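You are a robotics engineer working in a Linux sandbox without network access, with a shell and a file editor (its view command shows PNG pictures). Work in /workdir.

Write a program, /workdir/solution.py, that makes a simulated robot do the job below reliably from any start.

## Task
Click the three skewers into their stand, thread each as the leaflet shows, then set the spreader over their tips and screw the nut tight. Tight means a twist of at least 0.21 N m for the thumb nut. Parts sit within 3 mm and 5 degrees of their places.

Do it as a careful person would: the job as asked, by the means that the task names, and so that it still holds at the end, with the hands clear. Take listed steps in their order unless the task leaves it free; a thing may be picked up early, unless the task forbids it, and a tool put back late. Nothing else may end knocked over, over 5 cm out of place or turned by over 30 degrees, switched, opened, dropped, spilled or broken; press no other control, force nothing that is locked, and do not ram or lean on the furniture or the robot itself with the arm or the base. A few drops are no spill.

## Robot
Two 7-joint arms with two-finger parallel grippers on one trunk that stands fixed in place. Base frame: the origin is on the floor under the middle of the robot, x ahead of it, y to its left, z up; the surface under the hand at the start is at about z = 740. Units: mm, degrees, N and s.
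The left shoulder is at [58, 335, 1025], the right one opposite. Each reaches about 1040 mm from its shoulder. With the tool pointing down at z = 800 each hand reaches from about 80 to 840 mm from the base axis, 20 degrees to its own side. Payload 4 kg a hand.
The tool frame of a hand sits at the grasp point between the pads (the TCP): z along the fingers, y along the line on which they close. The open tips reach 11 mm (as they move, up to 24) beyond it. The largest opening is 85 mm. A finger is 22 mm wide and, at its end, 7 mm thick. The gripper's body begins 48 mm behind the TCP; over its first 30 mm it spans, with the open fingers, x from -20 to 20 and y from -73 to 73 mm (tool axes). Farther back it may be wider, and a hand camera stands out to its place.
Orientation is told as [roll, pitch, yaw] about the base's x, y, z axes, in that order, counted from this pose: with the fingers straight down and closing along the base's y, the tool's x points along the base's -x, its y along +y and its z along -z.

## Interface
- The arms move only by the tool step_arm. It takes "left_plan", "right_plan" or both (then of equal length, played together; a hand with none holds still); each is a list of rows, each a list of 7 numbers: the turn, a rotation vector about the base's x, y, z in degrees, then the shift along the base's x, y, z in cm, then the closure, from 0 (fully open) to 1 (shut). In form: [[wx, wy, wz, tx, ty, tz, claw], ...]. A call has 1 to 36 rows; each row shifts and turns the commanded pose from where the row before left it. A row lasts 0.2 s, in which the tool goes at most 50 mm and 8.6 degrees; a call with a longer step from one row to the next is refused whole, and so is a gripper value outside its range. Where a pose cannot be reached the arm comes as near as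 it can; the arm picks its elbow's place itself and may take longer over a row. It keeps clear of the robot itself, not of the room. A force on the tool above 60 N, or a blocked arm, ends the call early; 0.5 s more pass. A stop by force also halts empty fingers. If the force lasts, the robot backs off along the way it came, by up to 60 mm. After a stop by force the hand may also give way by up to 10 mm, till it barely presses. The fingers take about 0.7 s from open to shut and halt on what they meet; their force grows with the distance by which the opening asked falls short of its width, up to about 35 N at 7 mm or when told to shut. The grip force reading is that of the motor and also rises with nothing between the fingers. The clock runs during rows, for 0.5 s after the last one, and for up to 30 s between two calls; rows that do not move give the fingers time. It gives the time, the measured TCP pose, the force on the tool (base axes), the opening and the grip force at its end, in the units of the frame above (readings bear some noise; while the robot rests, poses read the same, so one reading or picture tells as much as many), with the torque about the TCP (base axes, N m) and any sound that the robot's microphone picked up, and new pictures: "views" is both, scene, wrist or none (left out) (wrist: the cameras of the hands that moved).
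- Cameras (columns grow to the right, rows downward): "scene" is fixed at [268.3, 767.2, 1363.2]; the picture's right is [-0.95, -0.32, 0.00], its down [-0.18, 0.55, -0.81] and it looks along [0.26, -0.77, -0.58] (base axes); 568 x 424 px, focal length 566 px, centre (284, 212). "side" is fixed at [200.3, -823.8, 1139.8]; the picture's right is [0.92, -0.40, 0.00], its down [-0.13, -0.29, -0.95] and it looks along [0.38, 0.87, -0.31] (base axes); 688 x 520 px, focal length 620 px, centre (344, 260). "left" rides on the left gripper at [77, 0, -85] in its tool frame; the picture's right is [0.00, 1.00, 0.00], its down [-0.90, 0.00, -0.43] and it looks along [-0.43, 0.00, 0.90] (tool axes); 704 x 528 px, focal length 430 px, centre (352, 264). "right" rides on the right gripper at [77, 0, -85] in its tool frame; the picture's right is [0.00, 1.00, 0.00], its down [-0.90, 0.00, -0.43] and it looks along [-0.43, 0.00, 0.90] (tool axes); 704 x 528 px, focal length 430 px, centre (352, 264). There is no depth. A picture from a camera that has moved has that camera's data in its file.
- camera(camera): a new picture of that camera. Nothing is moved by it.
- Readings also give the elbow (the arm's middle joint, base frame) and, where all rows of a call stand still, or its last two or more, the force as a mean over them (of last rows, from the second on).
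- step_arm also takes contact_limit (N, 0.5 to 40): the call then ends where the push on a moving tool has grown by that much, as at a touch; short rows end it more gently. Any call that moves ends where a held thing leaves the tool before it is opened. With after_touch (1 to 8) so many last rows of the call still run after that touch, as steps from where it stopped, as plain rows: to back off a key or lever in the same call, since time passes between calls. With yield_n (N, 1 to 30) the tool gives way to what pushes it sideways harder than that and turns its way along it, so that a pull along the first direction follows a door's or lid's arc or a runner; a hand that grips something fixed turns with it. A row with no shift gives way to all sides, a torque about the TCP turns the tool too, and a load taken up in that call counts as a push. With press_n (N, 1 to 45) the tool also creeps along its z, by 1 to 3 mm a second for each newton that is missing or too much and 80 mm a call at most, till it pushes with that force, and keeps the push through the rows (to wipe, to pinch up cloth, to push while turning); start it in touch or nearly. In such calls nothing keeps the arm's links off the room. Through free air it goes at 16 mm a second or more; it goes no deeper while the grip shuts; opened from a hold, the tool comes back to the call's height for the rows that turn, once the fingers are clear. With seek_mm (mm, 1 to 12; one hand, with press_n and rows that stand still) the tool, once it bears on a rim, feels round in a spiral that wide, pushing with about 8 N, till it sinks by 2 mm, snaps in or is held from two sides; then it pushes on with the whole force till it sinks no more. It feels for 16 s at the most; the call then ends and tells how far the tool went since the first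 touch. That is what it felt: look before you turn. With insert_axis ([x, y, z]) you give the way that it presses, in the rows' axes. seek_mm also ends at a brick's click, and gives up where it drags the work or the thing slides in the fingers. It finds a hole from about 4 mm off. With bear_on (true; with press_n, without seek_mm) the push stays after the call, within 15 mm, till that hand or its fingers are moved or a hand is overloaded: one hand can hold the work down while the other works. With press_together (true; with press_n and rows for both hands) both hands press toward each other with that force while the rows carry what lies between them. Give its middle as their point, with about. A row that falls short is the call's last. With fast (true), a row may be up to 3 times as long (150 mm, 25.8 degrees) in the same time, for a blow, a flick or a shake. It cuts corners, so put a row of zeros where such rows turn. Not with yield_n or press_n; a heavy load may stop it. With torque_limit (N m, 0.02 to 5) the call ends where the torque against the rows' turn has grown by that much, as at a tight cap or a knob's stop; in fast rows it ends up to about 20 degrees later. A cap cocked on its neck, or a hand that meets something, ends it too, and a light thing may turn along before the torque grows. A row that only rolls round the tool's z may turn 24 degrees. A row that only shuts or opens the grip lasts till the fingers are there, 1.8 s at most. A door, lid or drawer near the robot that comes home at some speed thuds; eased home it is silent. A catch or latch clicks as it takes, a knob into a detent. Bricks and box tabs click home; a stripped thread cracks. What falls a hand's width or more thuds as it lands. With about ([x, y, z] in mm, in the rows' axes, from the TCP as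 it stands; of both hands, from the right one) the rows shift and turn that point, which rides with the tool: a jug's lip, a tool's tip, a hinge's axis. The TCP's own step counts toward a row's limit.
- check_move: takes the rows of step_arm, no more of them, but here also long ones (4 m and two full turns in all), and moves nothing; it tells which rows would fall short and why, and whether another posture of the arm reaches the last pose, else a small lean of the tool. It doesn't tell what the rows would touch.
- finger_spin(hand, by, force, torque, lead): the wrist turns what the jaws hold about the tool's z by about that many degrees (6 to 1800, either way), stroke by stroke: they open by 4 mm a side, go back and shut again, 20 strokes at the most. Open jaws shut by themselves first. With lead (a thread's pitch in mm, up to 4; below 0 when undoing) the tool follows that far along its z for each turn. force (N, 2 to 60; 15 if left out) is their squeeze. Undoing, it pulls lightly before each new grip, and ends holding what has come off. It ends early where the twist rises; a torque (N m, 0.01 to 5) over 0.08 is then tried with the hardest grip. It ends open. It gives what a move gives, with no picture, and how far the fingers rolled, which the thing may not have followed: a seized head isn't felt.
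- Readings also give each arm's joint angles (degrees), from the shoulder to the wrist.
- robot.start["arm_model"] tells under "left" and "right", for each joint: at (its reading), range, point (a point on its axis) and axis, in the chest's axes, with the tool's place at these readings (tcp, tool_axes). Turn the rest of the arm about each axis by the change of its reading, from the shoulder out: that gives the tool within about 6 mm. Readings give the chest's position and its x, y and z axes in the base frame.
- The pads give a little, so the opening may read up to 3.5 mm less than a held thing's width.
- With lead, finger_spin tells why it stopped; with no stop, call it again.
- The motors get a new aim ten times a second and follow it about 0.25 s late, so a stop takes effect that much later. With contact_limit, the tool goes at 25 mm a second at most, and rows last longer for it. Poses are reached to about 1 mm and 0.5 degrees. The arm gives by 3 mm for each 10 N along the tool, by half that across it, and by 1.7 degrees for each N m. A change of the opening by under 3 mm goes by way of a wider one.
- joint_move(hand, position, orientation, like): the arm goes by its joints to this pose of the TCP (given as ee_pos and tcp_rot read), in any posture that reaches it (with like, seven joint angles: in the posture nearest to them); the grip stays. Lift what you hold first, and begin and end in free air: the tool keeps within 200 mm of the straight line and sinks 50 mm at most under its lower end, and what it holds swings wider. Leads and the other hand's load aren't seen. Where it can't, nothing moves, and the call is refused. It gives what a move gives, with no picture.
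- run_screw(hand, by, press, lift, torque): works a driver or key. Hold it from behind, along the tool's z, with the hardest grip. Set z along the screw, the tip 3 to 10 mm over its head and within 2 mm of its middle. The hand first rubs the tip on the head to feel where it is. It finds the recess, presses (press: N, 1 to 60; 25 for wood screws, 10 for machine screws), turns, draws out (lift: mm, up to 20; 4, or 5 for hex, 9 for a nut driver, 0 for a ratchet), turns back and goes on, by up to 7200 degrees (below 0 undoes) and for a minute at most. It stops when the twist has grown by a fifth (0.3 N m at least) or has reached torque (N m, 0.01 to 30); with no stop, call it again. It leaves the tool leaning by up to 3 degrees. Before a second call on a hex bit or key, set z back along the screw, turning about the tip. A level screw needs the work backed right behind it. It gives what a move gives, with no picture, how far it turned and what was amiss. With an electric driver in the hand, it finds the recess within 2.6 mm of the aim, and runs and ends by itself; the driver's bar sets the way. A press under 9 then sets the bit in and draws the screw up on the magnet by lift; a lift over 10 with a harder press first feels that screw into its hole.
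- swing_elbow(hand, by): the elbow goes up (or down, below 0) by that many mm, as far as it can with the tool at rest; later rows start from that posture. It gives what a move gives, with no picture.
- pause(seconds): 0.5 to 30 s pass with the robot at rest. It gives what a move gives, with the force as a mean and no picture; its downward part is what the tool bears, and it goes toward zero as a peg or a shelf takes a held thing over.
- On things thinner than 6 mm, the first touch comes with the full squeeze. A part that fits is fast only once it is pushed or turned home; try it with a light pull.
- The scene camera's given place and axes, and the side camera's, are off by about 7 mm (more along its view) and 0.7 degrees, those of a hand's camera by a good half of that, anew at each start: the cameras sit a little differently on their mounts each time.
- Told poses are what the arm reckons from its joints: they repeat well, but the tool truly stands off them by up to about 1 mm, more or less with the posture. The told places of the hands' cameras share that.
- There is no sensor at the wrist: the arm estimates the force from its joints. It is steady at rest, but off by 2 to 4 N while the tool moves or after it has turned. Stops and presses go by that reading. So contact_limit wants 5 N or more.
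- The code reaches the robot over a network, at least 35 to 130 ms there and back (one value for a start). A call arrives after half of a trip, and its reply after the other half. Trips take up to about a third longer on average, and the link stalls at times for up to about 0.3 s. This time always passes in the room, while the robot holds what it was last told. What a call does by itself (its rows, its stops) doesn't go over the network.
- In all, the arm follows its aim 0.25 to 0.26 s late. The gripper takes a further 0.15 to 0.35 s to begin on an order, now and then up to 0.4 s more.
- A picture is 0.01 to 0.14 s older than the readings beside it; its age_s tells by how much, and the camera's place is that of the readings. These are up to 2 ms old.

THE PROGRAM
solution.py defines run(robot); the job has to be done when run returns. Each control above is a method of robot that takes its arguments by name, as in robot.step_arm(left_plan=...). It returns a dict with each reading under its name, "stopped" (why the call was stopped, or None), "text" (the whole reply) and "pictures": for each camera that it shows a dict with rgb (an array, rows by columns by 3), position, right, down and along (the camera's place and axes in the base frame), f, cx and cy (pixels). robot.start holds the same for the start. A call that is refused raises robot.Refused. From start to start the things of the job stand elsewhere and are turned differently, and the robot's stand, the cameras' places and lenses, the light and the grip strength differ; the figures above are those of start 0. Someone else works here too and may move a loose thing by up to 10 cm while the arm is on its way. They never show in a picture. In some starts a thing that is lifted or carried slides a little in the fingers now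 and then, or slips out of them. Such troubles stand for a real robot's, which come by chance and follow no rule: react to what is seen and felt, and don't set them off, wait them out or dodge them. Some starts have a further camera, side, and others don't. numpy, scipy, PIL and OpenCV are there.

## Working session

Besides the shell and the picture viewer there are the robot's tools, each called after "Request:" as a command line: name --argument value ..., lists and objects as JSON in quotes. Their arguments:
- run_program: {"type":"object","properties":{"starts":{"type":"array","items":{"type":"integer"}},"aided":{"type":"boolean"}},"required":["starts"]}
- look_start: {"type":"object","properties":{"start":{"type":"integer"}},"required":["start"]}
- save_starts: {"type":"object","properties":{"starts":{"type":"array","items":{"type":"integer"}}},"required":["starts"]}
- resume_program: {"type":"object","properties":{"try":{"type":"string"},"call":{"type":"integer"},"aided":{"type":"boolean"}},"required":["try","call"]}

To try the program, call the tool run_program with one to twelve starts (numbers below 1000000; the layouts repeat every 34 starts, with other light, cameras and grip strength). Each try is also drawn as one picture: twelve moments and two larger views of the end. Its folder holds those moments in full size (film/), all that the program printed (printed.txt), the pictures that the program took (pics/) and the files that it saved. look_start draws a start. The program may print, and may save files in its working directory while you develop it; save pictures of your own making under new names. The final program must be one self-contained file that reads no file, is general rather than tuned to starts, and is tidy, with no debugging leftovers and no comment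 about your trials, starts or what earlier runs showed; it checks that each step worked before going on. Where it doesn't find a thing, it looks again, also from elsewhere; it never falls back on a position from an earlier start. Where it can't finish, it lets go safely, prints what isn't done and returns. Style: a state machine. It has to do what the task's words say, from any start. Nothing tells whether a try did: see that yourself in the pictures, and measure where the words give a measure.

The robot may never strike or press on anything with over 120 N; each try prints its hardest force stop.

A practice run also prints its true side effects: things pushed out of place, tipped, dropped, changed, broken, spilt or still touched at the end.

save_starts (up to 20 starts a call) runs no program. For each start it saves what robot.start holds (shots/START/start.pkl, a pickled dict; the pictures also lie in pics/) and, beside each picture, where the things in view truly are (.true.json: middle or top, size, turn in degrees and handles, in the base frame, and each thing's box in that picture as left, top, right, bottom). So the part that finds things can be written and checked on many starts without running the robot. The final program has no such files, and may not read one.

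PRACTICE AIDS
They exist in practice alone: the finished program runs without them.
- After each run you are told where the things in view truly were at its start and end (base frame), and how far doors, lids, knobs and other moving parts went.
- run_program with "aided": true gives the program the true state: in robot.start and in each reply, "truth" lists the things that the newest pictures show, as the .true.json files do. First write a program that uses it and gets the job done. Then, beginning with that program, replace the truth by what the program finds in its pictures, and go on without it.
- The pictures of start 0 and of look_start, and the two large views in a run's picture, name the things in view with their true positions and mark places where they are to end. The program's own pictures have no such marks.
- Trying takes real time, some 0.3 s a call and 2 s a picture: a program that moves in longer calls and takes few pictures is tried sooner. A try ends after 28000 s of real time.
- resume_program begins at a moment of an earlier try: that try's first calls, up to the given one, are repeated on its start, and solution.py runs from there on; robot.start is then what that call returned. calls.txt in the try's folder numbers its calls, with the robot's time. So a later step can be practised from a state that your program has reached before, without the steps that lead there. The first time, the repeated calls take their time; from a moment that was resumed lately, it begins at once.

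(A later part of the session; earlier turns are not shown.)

```bash
cd /workdir; cat src/p5.py src/p6.py
```

```text
# ---------------------------------------------------------------- the arms

HOME = np.array([480.0, 430.0, 1010.0])    # of the left hand; the right one's lies opposite
EASY_POSTURE = [-13, 19, 0, 90, 0, 71, 13]    # joint angles at home, with the elbow straight up


class Setback(Exception):
    """A step did not work."""


class Arm:
    """One arm with its gripper and its camera."""

    def __init__(self, robot, side):
        self.robot, self.side = robot, side
        self.note(robot.start)
        self.aim = self.tool
        self.asked_opening = min(self.opening, OPEN)
        self.load, self.hold = None, None    # the kind of part held, and the tool's pose in its frame
        picture = robot.start["pictures"][side]
        axes = Rotation.from_matrix(np.column_stack([picture[key] for key in ("right", "down", "along")]))
        self.camera = Camera(self.tool.inverse() @ Frame(axes.as_matrix(), picture["position"]))

    def note(self, reply):
        self.reply = reply
        turned = Rotation.from_euler("xyz", reply[self.side + "_tcp_rot"], degrees=True).as_matrix()
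        self.tool = Frame(turned @ np.diag([-1.0, 1.0, -1.0]), reply[self.side + "_ee_pos"])
        self.opening, self.squeeze = reply[self.side + "_opening"], reply[self.side + "_gripper_force"]
        self.joints = reply[self.side + "_joint angles"]

    @property
    def held(self):
        return Thing(self.load, self.tool @ self.hold.inverse())

    def grips(self, width):
        return 0.7 * width < self.opening < width + 5

    def heard(self, sound):
        return sound in str(self.reply.get("heard"))

    def play(self, steps, **options):
        """Runs rows of turns and shifts. Tells whether the call was stopped."""
        rows = [[*map(float, step), float(1 - self.asked_opening / OPEN)] for step in steps]
        self.note(self.robot.step_arm(**{self.side + "_plan": rows}, **options))
        if self.reply["stopped"] or "press_n" in options:
            self.aim = self.tool
        if self.load and self.opening < 2.5:
            name, self.load = self.load.name, None
            raise Setback(f"the {name} left the fingers")
        return bool(self.reply["stopped"])

    def rest(self, rows=3, **options):
        self.play(np.zeros((rows, 6)), **options)

    def set_opening(self, opening):
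        self.asked_opening = opening
        self.rest(1)

    def let_go(self):
        width, self.load = self.load.width, None
        self.set_opening(max(width, self.opening) + RELEASE)

    def look(self):
        self.rest(views="wrist")
        self.aim = self.tool
        return View(self.reply["pictures"][self.side], self.camera, self.tool, self.opening)

    def coordinates(self, tool, twist=0.0):
        """Place, tilt and heading of a pose, the heading wound to about this twist of the wrist."""
        tilt = swing(-UP, tool.axis)
        expected = azimuth(wrist_offset(self.side, tool)) + twist
        return np.r_[tool.p, rotvec_of(tilt), expected + wrap(azimuth(tilt.T @ tool.R[:, 0]) - expected)]

    def steps_to(self, goals, stride):
        roll, bend, spin = self.joints[4:]
        twist = -SIDES[self.side] * (spin + roll * np.cos(np.radians(bend)))
        stations = [self.coordinates(self.aim, twist)] + [self.coordinates(goal) for goal in goals]
        poses = [self.aim]
        for a, b in zip(stations, stations[1:]):
            turning = np.linalg.norm((b - a)[3:6]) + abs(b[6] - a[6])
            count = int(max(np.linalg.norm((b - a)[:3]) / stride, turning / 8) + 0.999)
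            poses += [within_reach(self.side, Frame(turn(c[3:6]) @ attitude(c[6], 0), c[:3]))
                      for c in np.linspace(a, b, count + 1)[1:]]
        self.aim = poses[-1]
        return [np.r_[rotvec_of(b.R @ a.R.T), (b.p - a.p) / 10] for a, b in zip(poses, poses[1:])]

    def move(self, *goals, stride=38):
        """Goes through free air by way of these poses."""
        for way in (goals, goals[-1:]):
            steps = self.steps_to(way, stride)
            for first in range(0, len(steps), 36):
                if self.play(steps[first:first + 36]):
                    raise Setback(f"the {self.side} arm was stopped: {self.reply['stopped']}")
            if np.linalg.norm(self.aim.p - self.tool.p) < 8 and turn_between(self.aim, self.tool) < 4:
                return
            self.rest(5)
            self.aim = self.tool
        raise Setback(f"the {self.side} arm fell short")

    def lower(self, goal):
        """Goes slowly to a pose and stops at a touch. Gives the distance that was left."""
        self.play(self.steps_to([goal], 5)[:36], contact_limit=8)
        return self.tool.p[2] - goal.p[2]

    def feel_in(self):
        """Presses down lightly and feels round for a hole."""
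        self.rest(5, press_n=10, seek_mm=4, insert_axis=[0, 0, -1])

    def aloft(self, tool):
        """The pose at the height at which hand and load just pass over everything."""
        lowest = tool(hand_points(0))[:, 2].min()
        if self.load:
            slip = 30 if self.load is SKEWER else 0
            lowest = min(lowest, (tool @ self.hold.inverse())(self.load.shape)[:, 2].min() - slip)
        return tool + UP * (ALOFT - lowest)

    def raised(self, tool):
        return max(tool, self.aloft(tool), key=lambda pose: pose.p[2])

    def travel(self, goal):
        self.move(self.raised(self.aim), self.raised(goal), goal)

    def park(self):
        """Goes home, and there unwinds the elbow if it has wandered."""
        home = Frame(attitude(0, 0), HOME * [1, SIDES[self.side], 1])
        if apart(home.p, self.aim.p) < 10 and turn_between(home, self.aim) < 5:
            return
        try:
            self.travel(home)
        finally:
            if not self.load and self.tool.p[2] > ALOFT + 80 and abs(self.joints[2]) > 20:
                self.unwind(home)

    def unwind(self, home):
        with contextlib.suppress(self.robot.Refused):
            self.note(self.robot.joint_move(hand=self.side, position=home.p.tolist(), orientation=[0, 0, 180], like=EASY_POSTURE))
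            self.aim = self.tool


# ---------------------------------------------------------------- the job

# Rounds of looking over the table: the cameras' places ahead, and to each hand's own side.
ROUNDS = (((340, 510, 680), 210), ((380, 560, 720), 50), ((330, 520, 710), 430))
MOST_SETBACKS = 30
STEEPEST_LOOK = 45    # a hand that leans more than this does not see the stand beneath it
TWISTS = (0.24, 0.3)    # N m asked of the nut, by a weak grip and by a strong one
PITCH = 1.25


class Job:
    """The state machine. Each state is a method that returns the next one."""

    def __init__(self, robot):
        self.robot = robot
        self.arms = {side: Arm(robot, side) for side in SIDES}
        self.arm = self.arms["left"]
        self.scene = self.grasp = self.placing = self.overview = None
        self.rounds = self.setbacks = 0
        self.visits = collections.Counter()    # how often each state was entered for the present step
        self.tried = []    # the grasps made for the present step
        self.leads = []    # where a fallen skewer may lie
        self.twist = min(TWISTS)
        self.fastened = False    # whether its skewer has clicked, or its nut has stood the twist

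    def run(self):
        state = self.survey
        while state:
            self.visits[state] += 1
            try:
                state = state() if self.visits[state] <= 25 and self.setbacks <= MOST_SETBACKS else self.give_up()
            except (Setback, self.robot.Refused) as trouble:
                print(f"Setback: {trouble}.")
                self.setbacks += 1
                for arm in self.arms.values():
                    arm.aim = arm.tool
                state = self.recover

    # ---- helpers

    @property
    def step(self):
        return STEPS[len(self.scene.done)]

    @property
    def seat(self):
        return self.scene.stand @ self.step.seat

    @property
    def other_arm(self):
        return next(arm for arm in self.arms.values() if arm is not self.arm)

    def use(self, side):
        """Makes one arm the working one and gets the other out of its way."""
        self.arm = self.arms[side]
        self.other_arm.park()
        if abs(self.arm.joints[2]) > 70:
            self.arm.park()
        return self.arm

    def park(self):
        self.other_arm.park()
        self.arm.park()

    def look_round(self):
        """Each free hand's views of the table, from other places each time."""
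        ahead, aside = ROUNDS[self.rounds % len(ROUNDS)]
        self.rounds += 1
        self.park()
        views = collections.defaultdict(list)
        for arm in (arm for arm in self.arms.values() if not arm.load):
            arm.asked_opening = OPEN
            for x in ahead:
                arm.travel(looking_at(np.array([x, aside * SIDES[arm.side] - 20, TABLE]), 440))
                views[arm.side].append(arm.look())
            arm.park()
        return views

    def looks_from_side(self, point, bearing):
        """The other hand's views of a point over the stand, one after the other."""
        scene, arm = self.scene, self.other_arm
        rods = [*scene.stand(SOCKETS[:len(scene.done)]), *(t.pose.p for t in scene.things() if t.kind is SKEWER)]
        arm.asked_opening = OPEN
        for vantage in plan_vantages(arm.side, point, bearing, scene.stand.p, rods):
            arm.travel(vantage)
            yield arm.look()

    def plan_fitting(self, side, hold, relief, like=None, inertia=0.0):
        """Where the tool puts a part so held on the stand."""
        kind, seat = self.step.kind, self.seat
        if kind is NUT and (hold.lean > 2.5 or apart(hold.p, (0, 0)) > 2):
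            return Plan()
        leeway = TABLE + SKEWER_TIP - 20 - seat.p[2] if kind in LAYERS else 4
        return plan_placing(side, kind, hold, seat, leeway, relief, like, inertia)

    def plan_taking(self, things, inertia):
        """The best grasp of any of these parts, with an eye to fitting it afterwards; failing that, a makeshift."""
        scene, kind, known = self.scene, self.step.kind, {}
        relief = Relief(scene)
        spots = free_spots(scene, relief, kind)

        def way_there(side, tool):
            repeats = sum((apart(tool.p, old.p) < 25) * (1 + 2 * (abs(wrap(tool.yaw - old.yaw, 180)) < 20))
                          for old in self.tried)
            change = turn_between(tool, self.arm.tool) / 90 if side == self.arm.side else 1
            return repeats + inertia * change

        def way_on(side, hold):
            key = side, round(hold.p[2], 1), round(hold.R[2, 0], 2), round(hold.yaw) % (kind.period or 1)
            if key not in known:
                known[key] = self.plan_fitting(side, hold, relief).cost
                if known[key] == np.inf:
                    known[key] = 6 + (0 if kind is SKEWER else plan_setting_down(side, kind, hold, relief, spots).cost)
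            return known[key]

        plans = [plan_grasp(thing, grasps(thing), Relief(scene, but=thing), way_there, way_on) for thing in things]
        if kind is not SKEWER and all(plan.cost > PINCH_COST for plan in plans):
            plans += [plan_grasp(thing, pinches(thing), Relief(scene, but=thing), way_there) for thing in things]
        if kind is not SKEWER and all(plan.cost > SHOVE_COST for plan in plans):
            plans += [plan_shove(thing, scene, way_there) for thing in things]
        return min(plans, key=lambda plan: plan.cost, default=Plan())

    def above(self, plan, opening, gap):
        """A plan's pose, raised by a gap over its part and till the hand with this opening is well clear."""
        lift = Relief(self.scene, but=plan.thing).lift(plan.tool(hand_points(opening)), roomy=True)
        return plan.tool + UP * max(plan.thing.rise + gap, lift + 8)

    def wanted(self, near=None):
        """The loose parts that would do for the present step."""
        return [thing for thing in self.scene.things()
                if thing.kind is self.step.kind and (near is None or apart(thing.pose.p, near.pose.p) < 12)]

    def left_lying(self, thing):
        if thing.kind is SKEWER:
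            self.leads = [thing.pose]
        else:
            self.scene.loose.append(Thing(thing.kind, Frame(levelled(thing.pose), thing.pose.p), 0.7))
        return self.choose

    def step_done(self, pose):
        self.scene.done.append(Step(self.step.kind, upright(self.step.seat.p, pose.yaw), self.step.socket))
        self.visits.clear()
        self.tried, self.leads, self.rounds, self.placing, self.fastened = [], [], 0, None, False
        return self.choose if len(self.scene.done) < len(STEPS) else self.finish

    # ---- states

    def survey(self):
        """Calibrates the hand cameras and finds the stand and all loose parts."""
        if self.rounds > len(ROUNDS):
            return self.give_up
        by_side = self.look_round()
        if not all([calibrate(self.arms[side].camera, views) for side, views in by_side.items()]):
            return self.survey
        views = sum(by_side.values(), [])
        found = find_stand(views, [])
        if not found:
            return self.survey
        stand = upright(at_height(found.pose.p, TABLE), wrap(found.pose.yaw, 120))
        self.scene = Scene(Terrain(views, stand.p), stand)
        self.scene.review(views, within(stand.p, np.inf))
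        return self.choose

    def search(self):
        """Looks over the whole table again."""
        if self.rounds >= 4 * len(ROUNDS):
            return self.give_up
        scene, views = self.scene, sum(self.look_round().values(), [])
        any(map(scene.track_stand, sorted(views, key=lambda view: apart(view.eye, scene.stand.p))[:3]))
        scene.terrain.foreign &= Terrain(views, scene.stand.p).foreign
        scene.review(views, within(scene.stand.p, np.inf))
        if self.arm.load:
            return self.carry if self.visits[self.search] % 2 else self.set_down
        if self.step.kind is SKEWER:
            self.leads = scene.stray_skewers(views)
        return self.choose

    def study(self):
        """Measures a fallen skewer from straight above and from both sides."""
        lead = self.leads.pop(0)
        side, tools = plan_study(lead, Relief(self.scene))
        arm, views = self.use(side), []
        arm.asked_opening = OPEN
        for tool in tools:
            arm.travel(tool)
            views.append(arm.look().hide(*self.scene.assembly()))
        pose = measure_fallen(views, lead, self.scene.terrain)
        self.grasp = self.plan_taking([Thing(SKEWER, pose)] if pose else [], 0.2)
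        if not self.grasp.tool:
            return self.choose
        self.grasp.tool += UP * -2
        return self.take

    def choose(self):
        if self.leads:
            return self.study
        self.grasp = self.plan_taking(self.wanted(), 0.2)
        return self.approach if self.grasp.tool else self.search

    def approach(self):
        """Looks at the chosen part from above and aside; it may have been moved meanwhile."""
        arm, grasp = self.use(self.grasp.side), self.grasp
        asides = [arm.aloft(grasp.tool + way * grasp.tool.R[:, 1]) for way in (-60, 60)]
        arm.asked_opening = OPEN
        arm.travel(min(asides, key=lambda tool: strain(arm.side, tool)))
        self.overview = arm.look()
        if grasp.thing.kind is not SKEWER and apart(grasp.thing.pose.p, self.scene.stand.p) < 110:
            self.scene.track_stand(self.overview)
        self.scene.review([self.overview], within(grasp.thing.pose.p, 150))
        return self.close_in if self.wanted(near=grasp.thing) else self.choose

    def close_in(self):
        """Measures the part from just above it and settles the grasp."""
        arm, planned = self.arm, self.grasp
        thing = self.wanted(near=planned.thing)[0]
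        arm.asked_opening = max(planned.opening, 60)
        arm.travel(self.above(planned, arm.asked_opening, 40))
        subject = thing if thing in self.scene.loose else self.scene.block
        pose = measure([self.overview, arm.look().hide(*self.scene.assembly())], subject, self.scene.terrain)
        if not pose:
            self.tried.append(planned.tool)
            raise Setback(f"the {subject.kind.name} is not where it was seen")
        subject.pose = pose
        self.grasp = self.plan_taking(self.wanted(near=thing), 1.5)
        if not self.grasp.tool:
            return self.choose
        as_planned = self.grasp.side == arm.side and turn_between(self.grasp.tool, planned.tool) < 35
        return self.take if as_planned or self.visits[self.close_in] > 3 else self.approach

    def take(self):
        arm, grasp, thing = self.use(self.grasp.side), self.grasp, self.grasp.thing
        self.tried.append(grasp.tool)
        above = self.above(grasp, grasp.opening, 22)
        arm.asked_opening = grasp.opening
        if apart(above.p, arm.aim.p) < 30 and turn_between(above, arm.aim) < 35 and arm.aim.p[2] > above.p[2] - 10:
            arm.move(Frame(above.R, at_height(above.p, arm.aim.p[2])), above)
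        else:
            arm.travel(above)
        if arm.lower(grasp.tool) > 4:
            raise Setback(f"the fingers met something above the {thing.kind.name}")
        if grasp.shove is not None:
            return self.shove
        arm.set_opening(0)
        self.scene.remove(thing)
        if not arm.grips(grasp.width) or arm.tool.p[2] > grasp.tool.p[2] + 4.5:
            arm.set_opening(grasp.opening)
            raise Setback(f"the fingers did not get hold of the {thing.kind.name}")
        arm.load, arm.hold = thing.kind, grasp.hold
        arm.move(arm.aim + UP * 36, stride=12)
        return self.set_down if grasp.makeshift else self.carry

    def shove(self):
        """Moves a cramped part into the open with the fingertips, from behind it or pressing on its top."""
        arm, plan = self.arm, self.grasp
        on_top = apart(plan.tool([0, 0, fingertip(0)]), plan.thing.pose.p) < 15
        options = dict(press_n=8, insert_axis=[0, 0, -1]) if on_top else dict(contact_limit=8)
        arm.play([np.zeros(6)] * 4 + arm.steps_to([arm.aim + plan.shove], 3), **options)
        arm.move(arm.aim + unit(plan.shove) * -3, stride=3)
        arm.move(arm.raised(arm.aim), stride=20)
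        self.scene.remove(plan.thing)
        return self.left_lying(Thing(plan.thing.kind, plan.thing.pose + unit(plan.shove) * 15))

    def carry(self):
        """Brings the held part high over its place, with the hand's camera facing the stand."""
        arm = self.arm
        easy = Frame(attitude(-25 * SIDES[arm.side], 25), self.seat.p)
        like, inertia = (easy, 2) if arm.load is SKEWER else (arm.tool, 0.1)
        self.placing = self.plan_fitting(arm.side, arm.hold, Relief(self.scene), like, inertia)
        if not self.placing.tool or not arm.grips(arm.load.width):
            return self.set_down
        arm.travel(arm.aloft(self.placing.tool if self.placing.tool.lean < STEEPEST_LOOK else easy))
        return self.align

    def align(self):
        """Measures the held part and the stand in one picture, and brings the one over the other."""
        arm, kind, view = self.arm, self.step.kind, self.arm.look()
        if kind is not SKEWER:
            pose = measure_held(view, arm.held)
            if not pose or not arm.grips(kind.width):
                return self.set_down
            arm.hold = pose.inverse() @ arm.tool
        if not self.scene.track_stand(view.hide(*arm.held.convex_parts)):
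            raise Setback("the stand is not in sight")
        before = self.placing.tool
        self.placing = self.plan_fitting(arm.side, arm.hold, Relief(self.scene), before, 5)
        if not self.placing.tool:
            return self.set_down
        arm.travel(arm.aloft(self.placing.tool))
        if apart(self.placing.tool.p, before.p) > 3 + self.visits[self.align] and self.placing.tool.lean < STEEPEST_LOOK:
            return self.align
        return {SKEWER: self.click_in, SPREADER: self.set_spreader, NUT: self.start_nut}.get(kind, self.thread)

    def click_in(self):
        """Sets the skewer plumb over its socket, as the other hand sees it, and pushes it home."""
        arm = self.arm
        if arm.lower(self.placing.tool + UP * 90) > 5:
            raise Setback("the skewer met something above its socket")
        views = list(self.looks_from_side(at_height(self.seat.p, TABLE + 110), azimuth(arm.tool.R[:, 1])))
        pose = measure_skewer(views, self.scene, arm.held.pose, arm.tool)
        if pose:
            arm.hold = pose.inverse() @ arm.tool
        home = upright(self.seat.p, arm.held.pose.yaw) @ arm.hold
        arm.move(home + UP * 70)
        arm.lower(home + UP * -12)
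        if not arm.heard("snap"):
            arm.feel_in()
        if not arm.heard("snap"):
            raise Setback("the skewer did not click in")
        self.fastened = True
        arm.let_go()
        return self.check

    def thread(self):
        arm = self.arm
        arm.lower(self.placing.tool)
        if arm.held.pose.p[2] > TABLE + SKEWER_TIP - 14:
            raise Setback(f"the {arm.load.name} did not go onto its skewer")
        arm.let_go()
        return self.check

    def set_spreader(self):
        arm = self.arm
        if arm.lower(self.placing.tool + UP * -4) > 6.5:
            arm.feel_in()
        if arm.held.pose.p[2] > self.seat.p[2] + 3:
            raise Setback("the spreader did not go over the tips")
        arm.let_go()
        return self.check

    def start_nut(self):
        arm = self.arm
        arm.travel(arm.aloft(self.placing.tool))
        arm.lower(self.placing.tool + UP * 4)
        if arm.load and abs(arm.held.pose.p[2] - NUT.height / 2 - TABLE - STUD_TOP) > 6:
            raise Setback("the nut did not come to rest on the stud")
        arm.load, self.twist = None, float(np.interp(arm.squeeze, (22, 30), TWISTS))
        return self.tighten

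    def tighten(self):
        """Screws the nut on until it stands the asked twist without turning."""
        arm = self.arm
        arm.note(self.robot.finger_spin(hand=arm.side, by=1080, lead=PITCH, torque=self.twist))
        arm.aim, arm.asked_opening = arm.tool, arm.opening
        self.fastened = "torque" in str(arm.reply["stopped"]) and abs(float(arm.reply["fingers rolled"])) < 20
        if not self.fastened and self.visits[self.tighten] % 8 == 0:
            raise Setback("the nut does not get tight")
        return self.check if self.fastened else self.tighten

    def check(self):
        """Draws the hand off and looks whether the part sits in its place."""
        arm, kind = self.arm, self.step.kind
        arm.move(arm.raised(arm.aim + UP * 30))
        arm.asked_opening = OPEN
        if kind in (SPREADER, NUT):
            return self.inspect
        pose = find_seated((self.other_arm if kind is SKEWER else arm).look(), self.scene, self.step)
        return self.step_done(pose) if pose else self.inspect

    def inspect(self):
        """Looks at the part's place from the side. A part that slipped may have landed there, too."""
        kind = self.step.kind
        self.arm.park()
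        views = self.looks_from_side(self.seat.p, 60 * SIDES[self.arm.side])
        sightings = (find_seated(view, self.scene, self.step) for view in views)
        pose = next(filter(None, sightings), None)
        if not pose:
            self.placing, self.fastened = None, False
            return self.search
        if kind in LAYERS or (self.fastened or kind is SPREADER) and self.step.is_met_by(pose):
            return self.step_done(pose)
        self.other_arm.park()
        if kind is NUT:
            self.arm.asked_opening = NUT.width + 20
            return self.start_nut
        self.grasp = self.plan_taking([Thing(kind, self.scene.stand @ pose)], 0)
        return self.take if self.grasp.tool else self.give_up

    def set_down(self):
        """Puts the held part on a free spot, or else back where it was, to take it afresh."""
        arm, scene = self.use(self.arm.side), self.scene
        relief = Relief(scene)
        spots = free_spots(scene, relief, arm.load)
        tool = plan_setting_down(arm.side, arm.load, arm.hold, relief, spots).tool or self.grasp.tool
        arm.travel(tool + UP * 60)
        arm.lower(tool)
        thing, self.placing = arm.held, None
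        arm.let_go()
        arm.move(arm.raised(arm.aim))
        return self.left_lying(thing)

    def recover(self):
        """Backs off upward after a setback and looks afresh."""
        arm = self.arm
        if not arm.load and arm.opening > arm.asked_opening + 2:
            arm.set_opening(min(arm.opening + RELEASE, OPEN))
        arm.move(arm.raised(arm.aim), stride=20)
        if not self.scene:
            return self.survey
        return self.inspect if self.placing and self.placing.tool and not arm.load else self.search

    def give_up(self):
        """Puts down what is held, clears the hands away and tells what is left to do."""
        for action in (self.set_down, self.park) if self.arm.load else (self.park,):
            with contextlib.suppress(Setback, self.robot.Refused):
                action()
        left = collections.Counter(step.kind.name for step in STEPS[len(self.scene.done) if self.scene else 0:])
        print("Not done:", ", ".join(f"{name} ({count})" for name, count in left.items()))

    def finish(self):
        with contextlib.suppress(Setback, self.robot.Refused):
            self.park()
        print("The skewers are threaded, the spreader is on and the nut is tight.")


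def run(robot):
    Job(robot).run()
```

```bash
cd /workdir; cat src/p1.py src/p4.py
```

```text
"""Assembles the skewer stand: three skewers, five layers of food, the spreader and the thumb nut.

Everything is found with the two hand cameras by fitting the parts' outlines to the pictures.
Units are mm, degrees and N, in the robot's base frame.
"""
import collections
import contextlib
import copy
import functools
import itertools
from dataclasses import dataclass, field

import cv2
import numpy as np
from scipy import ndimage
from scipy.spatial.transform import Rotation

TABLE = 740.0
UP = np.array([0.0, 0.0, 1.0])
SIDES = {"left": 1, "right": -1}


# ---------------------------------------------------------------- geometry

def unit(v):
    return v / (np.linalg.norm(v, axis=-1, keepdims=True) + 1e-12)


def wrap(angle, period=360.0):
    return (angle + period / 2) % period - period / 2


def azimuth(v):
    return np.degrees(np.arctan2(v[1], v[0]))


def toward(angle):
    """Level unit vectors at the given azimuths."""
    a = np.radians(angle)
    return np.stack([np.cos(a), np.sin(a), 0 * a], -1)


def turn(rotvec):
    return Rotation.from_rotvec(rotvec, degrees=True).as_matrix()


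def rotvec_of(matrix):
    return Rotation.from_matrix(matrix).as_rotvec(degrees=True)


def angle_between(a, b):
    return np.degrees(np.arctan2(np.linalg.norm(np.cross(a, b)), np.dot(a, b)))


def swing(a, b):
    """The shortest rotation that takes direction a to direction b."""
    return turn(unit(np.cross(a, b + 1e-7)) * angle_between(a, b))


def apart(a, b):
    """Level distance between two points."""
    return float(np.hypot(a[0] - b[0], a[1] - b[1]))


def at_height(point, z):
    return np.array([point[0], point[1], z], float)


def attitude(heading, tilt):
    """Tool axes with the fingers down, leaning by tilt toward heading, the camera on that side."""
    return turn(UP * heading) @ turn([0, -tilt, 0]) @ np.diag([1.0, -1.0, -1.0])


class Frame:
    """A rigid pose: axes R (as columns) and origin p. Called on local points, it places them."""

    def __init__(self, R, p):
        self.R, self.p = np.array(R, float), np.array(p, float)

    def __call__(self, points):
        return np.asarray(points) @ self.R.T + self.p

    def __matmul__(self, other):
        return Frame(self.R @ other.R, self(other.p))

    def __add__(self, shift):
        return Frame(self.R, self.p + shift)

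    def inverse(self):
        return Frame(self.R.T, -self.R.T @ self.p)

    @property
    def axis(self):
        return self.R[:, 2]

    @property
    def yaw(self):
        return wrap(azimuth(self.R[:, 1]) - 90)

    @property
    def lean(self):
        """Angle between the z axis and the plumb line, whichever end is up."""
        return 90 - abs(90 - angle_between(self.axis, UP))


def upright(point, yaw=0.0):
    return Frame(turn(UP * yaw), point)


def levelled(pose):
    """The pose's axes with z set plumb, whichever end is up."""
    return swing(pose.axis, UP * np.copysign(1, pose.axis[2])) @ pose.R


def turn_between(a, b):
    return float(np.linalg.norm(rotvec_of(a.R @ b.R.T)))


def axes_about(z, y):
    """Axes with z along the one direction and y as near as can be to the other."""
    x = unit(np.cross(y, z))
    return np.column_stack([x, np.cross(z, x), z])


# ---------------------------------------------------------------- planning

UPPER_ARM, FOREARM, HAND, REACH = 421.0, 315.0, 309.0, 728.0
SHOULDER_JOINT = np.array([58.0, 335.0, 1025.0])    # of the left arm
ALOFT = TABLE + STUD_TOP + 15    # hands and their loads travel above this
CAMERA = np.array([77.0, 0.0, -85.0])    # in the tool frame
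OPEN = 85.0
PINCH_COST, SHOVE_COST = 12.0, 18.0
RELEASE = 10.0    # how much wider than a part the fingers go to let go of it


def wrist_offset(side, tool):
    """From the shoulder to the wrist."""
    return tool.p - HAND * tool.axis - SHOULDER_JOINT * [1, SIDES[side], 1]


def strain(side, tool):
    """How hard a pose is on an arm: 0 is easy, and 1 the most that is asked of it."""
    offset = wrist_offset(side, tool)
    span, hinge = np.linalg.norm(offset), unit(np.cross(UP, offset))
    dip = np.arccos(np.clip((span ** 2 + FOREARM ** 2 - UPPER_ARM ** 2) / (2 * span * FOREARM), -1, 1))
    forearm = turn(hinge * np.degrees(dip)) @ unit(offset)
    bend = angle_between(forearm, tool.axis)
    droop = 90 - angle_between(np.cross(hinge, forearm), tool.axis)
    twist = angle_between(swing(forearm, tool.axis) @ hinge, -tool.R[:, 1])
    roll = angle_between(np.cross(forearm, tool.axis), -tool.R[:, 1]) * min(bend / 30, 1)
    return max(0, (span - 640) / (REACH - 640), (330 - span) / 80, (bend - 85) / 25, (30 - droop) / 50,
               (twist - 40) / 115, (roll - 90) / 70)


def effort(side, *tools):
    """The cost of these poses: their strain, and how far the wrist crosses over to the other arm's side."""
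    worst = max(strain(side, tool) for tool in tools)
    crossing = max(0, -SIDES[side] * tools[0]([0, 0, -HAND])[1])
    return 2.5 * worst ** 2 + crossing / 150 if worst <= 1 else np.inf


def within_reach(side, tool):
    """The pose, drawn level toward the shoulder as far as the arm's length demands."""
    offset = wrist_offset(side, tool)
    room = np.sqrt(REACH ** 2 - offset[2] ** 2) / np.hypot(*offset[:2])
    return tool + at_height(offset, 0) * min(room - 1, 0)


@functools.cache
def hand_points(opening):
    """Points all over the hand, in the tool frame: fingers, palm, knuckles, body, camera and wrist."""
    boxes = finger_boxes(opening) + [
        ((-20, 20), (-37, 37), (-78, -48)), ((-14, 14), (-69, 69), (-95, -56)),
        ((-45, 45), (-28, 28), (-150, -78)), ((-28, 28), (-45, 45), (-150, -78)),
        ((-58, -45), (-30, 30), (-112, -78)), ((45, 100), (-45, 45), (-112, -80)), ((-48, 48), (-40, 40), (-300, -295))]
    points = []
    for box in boxes:
        ticks = [np.linspace(a, b, int(abs(b - a) / 8) + 2) for a, b in box]
        lattice = np.array(list(itertools.product(*ticks)))
        points.append(lattice[(lattice[..., None] == box).any((1, 2))])
    return np.vstack(points)


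class Relief:
    """Heights of all that a hand has to keep off, with a tight margin and with a roomy one."""

    def __init__(self, scene, but=None):
        heights = scene.terrain.heights
        for vertices in scene.solids(but):
            hull = cv2.convexHull(np.int32(np.column_stack(cells(vertices)[::-1])))
            top = float(vertices[:, 2].max() - TABLE)
            heights = np.maximum(heights, cv2.fillConvexPoly(np.zeros_like(heights), hull, top))
        self.tight = np.maximum(cv2.dilate(heights, disc(1.6)), cv2.dilate((heights + 4) * (heights > 112), disc(4.6)))
        self.roomy = cv2.dilate(self.tight, disc(4.6))

    def lift(self, points, roomy=False):
        """How far the points have to rise to be clear."""
        return float((TABLE + (self.roomy if roomy else self.tight)[cells(points)] - points[:, 2]).max())


def hold_at(kind, heading, tilt, bite, depth=None):
    """The tool's pose in a part's frame. The part's axis runs through the pads, or so deep under their ends."""
    tip, R = fingertip(kind.width), attitude(heading, tilt)
    ahead, down = toward(heading) @ R * np.copysign(1, tilt), -UP @ R
    foremost, lowest = (7 * abs(way[0]) + (tip - 4) * way[2] + 4 for way in (ahead, down))
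    place = foremost - depth if depth else ahead @ [np.clip((16 if kind is SHRIMP else 10) * down[0], -5, 5), 0, tip - 6]
    return Frame(R, -R @ (place * ahead + (lowest - bite) * down))


def skewer_holds():
    """A skewer that lies down may only be reached near an end, and by the very edge of the pads."""
    for heading, tilt, bite in itertools.product(range(0, 360, 15), range(-150, 151, 10), range(-40, 71, 10)):
        risks = {None: 0} if abs(tilt) < 45 else {11: 0, 6: 1, 3.2: 2, 1.8: 5}
        for depth, risk in risks.items():
            yield risk + abs(bite) ** 0.5 / 3 + min(((tilt - 15) / 30) ** 2, 2), hold_at(SKEWER, heading, tilt, bite, depth)


def piece_holds(kind):
    """Squares turn true as the fingers close. Leaning pads ride up on a shrimp's flanks."""
    for heading, tilt, (rank, bite) in itertools.product(range(0, 360, 15), range(-60, 61, 10), enumerate(kind.bites)):
        if kind is SHRIMP:
            cost = abs(wrap(heading - 90, 180)) ** 0.5 / 2.5 + min(((tilt - 4) / 9) ** 2, 4 + abs(tilt) / 20)
        else:
            cost = abs(wrap(heading, 90)) / 6 * (kind.period == 90) + min(((tilt - 15) / 30) ** 2, abs(tilt) / 10)
        yield cost + rank, hold_at(kind, heading, tilt, bite)


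@functools.cache
def holds(kind):
    """Ways to take a part, cheapest first, as (cost, the tool's pose in the part's frame)."""
    return sorted(skewer_holds() if kind is SKEWER else piece_holds(kind), key=lambda way: way[0])


def stances(thing):
    """The poses that describe a part equally well and whose z could end upward."""
    pose, flip = thing.pose, Frame(turn([0, 180, 0]), np.zeros(3))
    if not thing.kind.period:
        pose = Frame(swing(UP, pose.axis) @ turn(UP * azimuth(pose.axis) * (pose.lean > 5)), pose.p)
    if thing.kind not in LAYERS:
        return [pose]
    return [stance for stance in (pose, pose @ flip) if stance.axis[2] > -0.3]


def grasps(thing):
    """The proper ways to take a part, cheapest first, as (cost, width, the part's stance, hold)."""
    return ((cost, thing.kind.width, stance, hold) for (cost, hold), stance in itertools.product(holds(thing.kind), stances(thing)))


def face_of(points, angle):
    """The points on which a pad can bear from this azimuth: all of a flat side, or just the crown of a round one."""
    height = points @ toward(angle)
    side, crown = (points[height > height.max() - depth] for depth in (1, 0.15))
    return side if np.ptp(side @ toward(angle + 90)) > 15 else crown


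def pinches(thing):
    """Makeshift ways to take a cramped or tumbled part: wherever the pads meet two opposite sides of it."""
    ways, poses = [], stances(thing)
    handles, widest = (SPREADER_ARMS, 12) if thing.kind is SPREADER else ([thing.kind.shape], OPEN)
    for points, heading in itertools.product(map(thing.pose, handles), range(0, 360, 15)):
        across = (points - points.mean(0)) @ toward(heading + 90)
        middle = upright(points.mean(0) + toward(heading + 90) * (across.max() + across.min()) / 2)
        faces = face_of(points, heading - 90), face_of(points, heading + 90)
        wobble = np.ptp(across) - np.ptp(points @ toward(heading + np.arange(60, 121, 10)).T, axis=0).min()
        tilts = range(-60, 61, 15) if np.ptp(across) < widest else ()
        for tilt, bite, depth in itertools.product(tilts, (6, 4, 2, -5), (None, 3, -5) if wobble < 2 else (None,)):
            tool = middle @ hold_at(thing.kind, heading, tilt, bite, depth)
            on_pads = [face[(abs(face - [0, 0, 5]) < [8, OPEN, 15]).all(1)] for face in map(tool.inverse(), faces)]
            if all(map(len, on_pads)):
                skew = angle_between(on_pads[0].mean(0) - on_pads[1].mean(0), [0, 1, 0])
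                stance = min(poses, key=lambda pose: pose.axis @ tool.axis)
                steepness = max(angle_between(stance.axis, -tool.axis) - 60, 0)
                cost = PINCH_COST + (skew / 10) ** 2 + (17 - bite - (depth or 11)) / 7 + steepness / 10 + abs(tilt) / 60
                ways.append((cost + wobble, round(np.ptp(across)), stance, stance.inverse() @ tool))
    return sorted(ways, key=lambda way: way[0])


@dataclass
class Plan:
    cost: float = np.inf
    tool: Frame = None
    side: str = None
    opening: float = None
    thing: Thing = None
    hold: Frame = None
    width: float = None    # between the pads once they have closed
    makeshift: bool = False    # whether the part is only taken to be set down in the open
    shove: np.ndarray = None    # how far the part is moved along instead of being taken


def best_opening(thing, width, tool, relief):
    """The cost and the opening with which the fingers come down best on both sides of a part."""
    if tool.axis[2] > -0.4 or relief.lift(tool(hand_points(width))) > 1:
        return np.inf, None
    options, breadth = [(np.inf, None)], width
    if thing.kind in LAYERS:
        breadth = max(breadth, round(np.ptp(thing.vertices @ tool.R[:, 1])))
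    for cost, play in ((0, 26), (0.2, 18), (0.7, 12), (1.6, 7)):
        points = tool(hand_points(breadth + play))
        if relief.lift(points) <= 1:
            options.append((cost + np.clip(relief.lift(points, roomy=True) - 1, 0, 3) / 3, breadth + play))
    return min(options)


def plan_grasp(thing, ways, relief, way_there, way_on=None):
    """The best of these ways to take a part, given the costs way_there(side, tool) and way_on(side, hold)."""
    best = Plan()
    for base, width, stance, hold in ways:
        if base > best.cost:
            break
        tool = stance @ hold
        squeeze, opening = best_opening(thing, width, tool, relief)
        for side in SIDES if opening else ():
            cost = base + squeeze + way_there(side, tool)
            if cost < best.cost:
                cost += effort(side, tool, tool + UP * 40)
            if cost < best.cost and way_on:
                cost += way_on(side, hold)
            if cost < best.cost:
                best = Plan(cost, tool, side, opening, thing, hold, width, makeshift=not way_on)
    return best


def fingertip_pokes():
    """Poses of the closed hand with a corner of its fingertips lowest, and at the origin."""
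    corners = np.array(list(itertools.product((-11, 11), (-7.5, 7.5), [fingertip(0)])))
    turns = (attitude(heading, tilt) @ turn(UP * roll)
             for heading, tilt, roll in itertools.product(range(0, 360, 20), (25, 40, 55), range(45, 360, 90)))
    return [Frame(R, -min(corners @ R.T, key=lambda corner: corner[2])) for R in turns]


def plan_shove(thing, scene, way_there):
    """How the closed fingertips push a cramped part, or draw it along by its hole, to where there is more room."""
    place, best = thing.pose.p, Plan()
    others, everything = Relief(scene, but=thing), Relief(scene)
    level = scene.terrain.ground[cells(place)]
    to_low, to_tall = (ndimage.distance_transform_edt(others.tight < level + step) * CELL for step in (3, 18))
    room = np.minimum(to_low + 24, to_tall).clip(max=55)
    for way, behind in itertools.product(toward(np.arange(0, 360, 20)), (0, 22, 28, 36)):
        gain, length = max((room[cells(place + length * way)] - room[cells(place)], length) for length in (6, 12, 18, 24))
        shove = way * (length + max(behind - 16, 3))
        for poke in fingertip_pokes() if gain > 2 else ():
            tool = poke + (place - behind * way + UP * (-2 if behind else thing.rise - 1))
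            points = tool(hand_points(0))
            if (everything if behind else others).lift(points) > 1:
                continue
            free = min(np.nonzero([others.lift(points + part / 8 * shove) > 2 for part in range(1, 9)])[0] + 1, default=8) / 8
            doubt = 0 if behind else 3 * (thing.pose.lean > 30) + 2 * max(0, way @ unit(at_height(tool.axis, 0)) + 0.5)
            base = SHOVE_COST + 20 / gain / free ** 2 + doubt + tool.lean / 40
            for side in SIDES if base < best.cost else ():
                cost = base + way_there(side, tool) + effort(side, tool, tool + shove)
                best = Plan(cost, tool, side, 0, thing, shove=free * shove) if cost < best.cost else best
    return best


def plan_placing(side, kind, hold, seat, leeway, relief, like=None, inertia=0.0):
    """The best pose in which to let go of a held part: on its seat, or up to leeway above it.

    inertia is the cost of a quarter turn away from the pose like.
    """
    best = Plan()
    for yaw in range(0, 360, 120 if kind is SPREADER else 15):
        tool = seat @ upright(np.zeros(3), yaw) @ hold
        askew = abs(wrap(yaw, kind.period)) if kind.period else 0
        cost = (askew > 0) + askew / 180 + (inertia * turn_between(tool, like) / 90 if like else 0)
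        if cost > best.cost:
            continue
        drop = max(0, *(relief.lift(tool(hand_points(kind.width + play))) - 1 for play in (0, RELEASE)))
        if drop <= leeway:
            tool += UP * drop
            cost += drop / 80 + effort(side, tool, tool + UP * (leeway - drop + 30))
            best = Plan(cost, tool) if cost < best.cost else best
    return best


def free_spots(scene, relief, kind):
    """A few poses on level ground, within easy reach and with room round them, in which a part can be set down."""
    uneven = cv2.morphologyEx(relief.tight, cv2.MORPH_GRADIENT, disc(3)) > 0
    handy = (within(SHOULDER_JOINT, 650) | within(SHOULDER_JOINT * [1, -1, 1], 650)) & (GRID[..., 0] > 340)
    taken = uneven | scene.terrain.foreign | (relief.tight > BOARD) | within(scene.stand.p, 130)
    room, spots = np.float32(ndimage.distance_transform_edt(~taken) * CELL), []
    if kind is SKEWER:
        rooms = [(swing(UP, -toward(a)), cv2.erode(room, bar(a, SKEWER_LENGTH / 2))) for a in range(-90, 91, 45)]
    else:
        rooms = [(np.eye(3), room - abs(kind.shape[:, :2]).max())]
    for R, play in rooms:
        score = np.where(handy & (play > 14), np.minimum(play, 70) - np.linalg.norm(GRID - [560, 0, TABLE], axis=2) / 12, -np.inf)
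        for _ in range(5):
            cell = np.unravel_index(score.argmax(), score.shape)
            if score[cell] > -np.inf:
                spots.append(Frame(R, GRID[cell] + UP * (scene.terrain.ground[cell] - (kind.shape @ R[2]).min())))
            score[within(GRID[cell], 130)] = -np.inf
    return spots


def plan_setting_down(side, kind, hold, relief, spots):
    """Where to put a part down. One that is held too steeply is let go askew, and topples onto its base."""
    steepness, hinge = angle_between(hold.axis, -UP), unit(np.cross(hold.axis, -UP))
    for excess in [0] if kind is SKEWER else np.unique((steepness - np.array([60.5, 45, 30])).clip(0)):
        R = turn(hinge * excess)
        askew = Frame(R, UP * (kind.shape[:, 2].min() - (kind.shape @ R[2]).min())) @ hold
        plans = (plan_placing(side, kind, askew, spot, 12 if kind is SKEWER or excess else 2, relief) for spot in spots)
        best = min(plans, key=lambda plan: plan.cost, default=Plan())
        if best.tool:
            return Plan(best.cost + excess / 10, best.tool)
    return Plan()


def looking_at(point, distance, tilt=25):
    """The pose in which a hand's camera faces a point. With the usual tilt it looks straight down."""
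    R = attitude(0, tilt)
    return Frame(R, point - distance * attitude(0, tilt - 25)[:, 2] - R @ CAMERA)


def plan_study(rod, relief):
    """The side, and three poses abreast, from which a hand's camera sees a lying rod closely."""
    options, sideways = [], toward(azimuth(rod.axis) + 90)
    for side, tilt, distance in itertools.product(SIDES, (25, 10, -5), range(170, 420, 20)):
        tools = [looking_at(rod.p + way * sideways - [30, 0, 0], distance, tilt) for way in (-55, 0, 55)]
        if all(relief.lift(tool(hand_points(OPEN)), roomy=True) < -45 for tool in tools):
            options.append((effort(side, *tools) + distance / 30 - tilt / 20, side, tools))
    return min(options, key=lambda option: option[0])[1:]


def plan_vantages(side, point, bearing, post, rods):
    """Two poses from which a hand's camera sees a point from the side, about along a bearing and past these rods."""
    options = []
    for heading, squint in itertools.product(np.arange(0, -121, -5) * SIDES[side], (0, -10, 10, -20, 20)):
        R = attitude(heading + squint + 180, -15)
        tool = Frame(R, point - 320 * attitude(heading, 50)[:, 2] - R @ CAMERA)
        in_line = sum(weight * max(0, 1 - abs(np.cross(toward(heading), rod - point)[2]) / 18)
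                      for weight, rod in [(12, post), *((2, rod) for rod in rods)] if apart(rod, point) > 20)
        cost = effort(side, tool) / 2 + (wrap(heading - bearing, 180) / 25) ** 2 + in_line + abs(squint) / 30
        options += [(cost, heading, tool)] if cost < np.inf else []
    options.sort(key=lambda option: option[0])
    others = [option for option in options if abs(option[1] - options[0][1]) >= 10]
    return [tool for _, _, tool in options[:1] + others[:1]]
```

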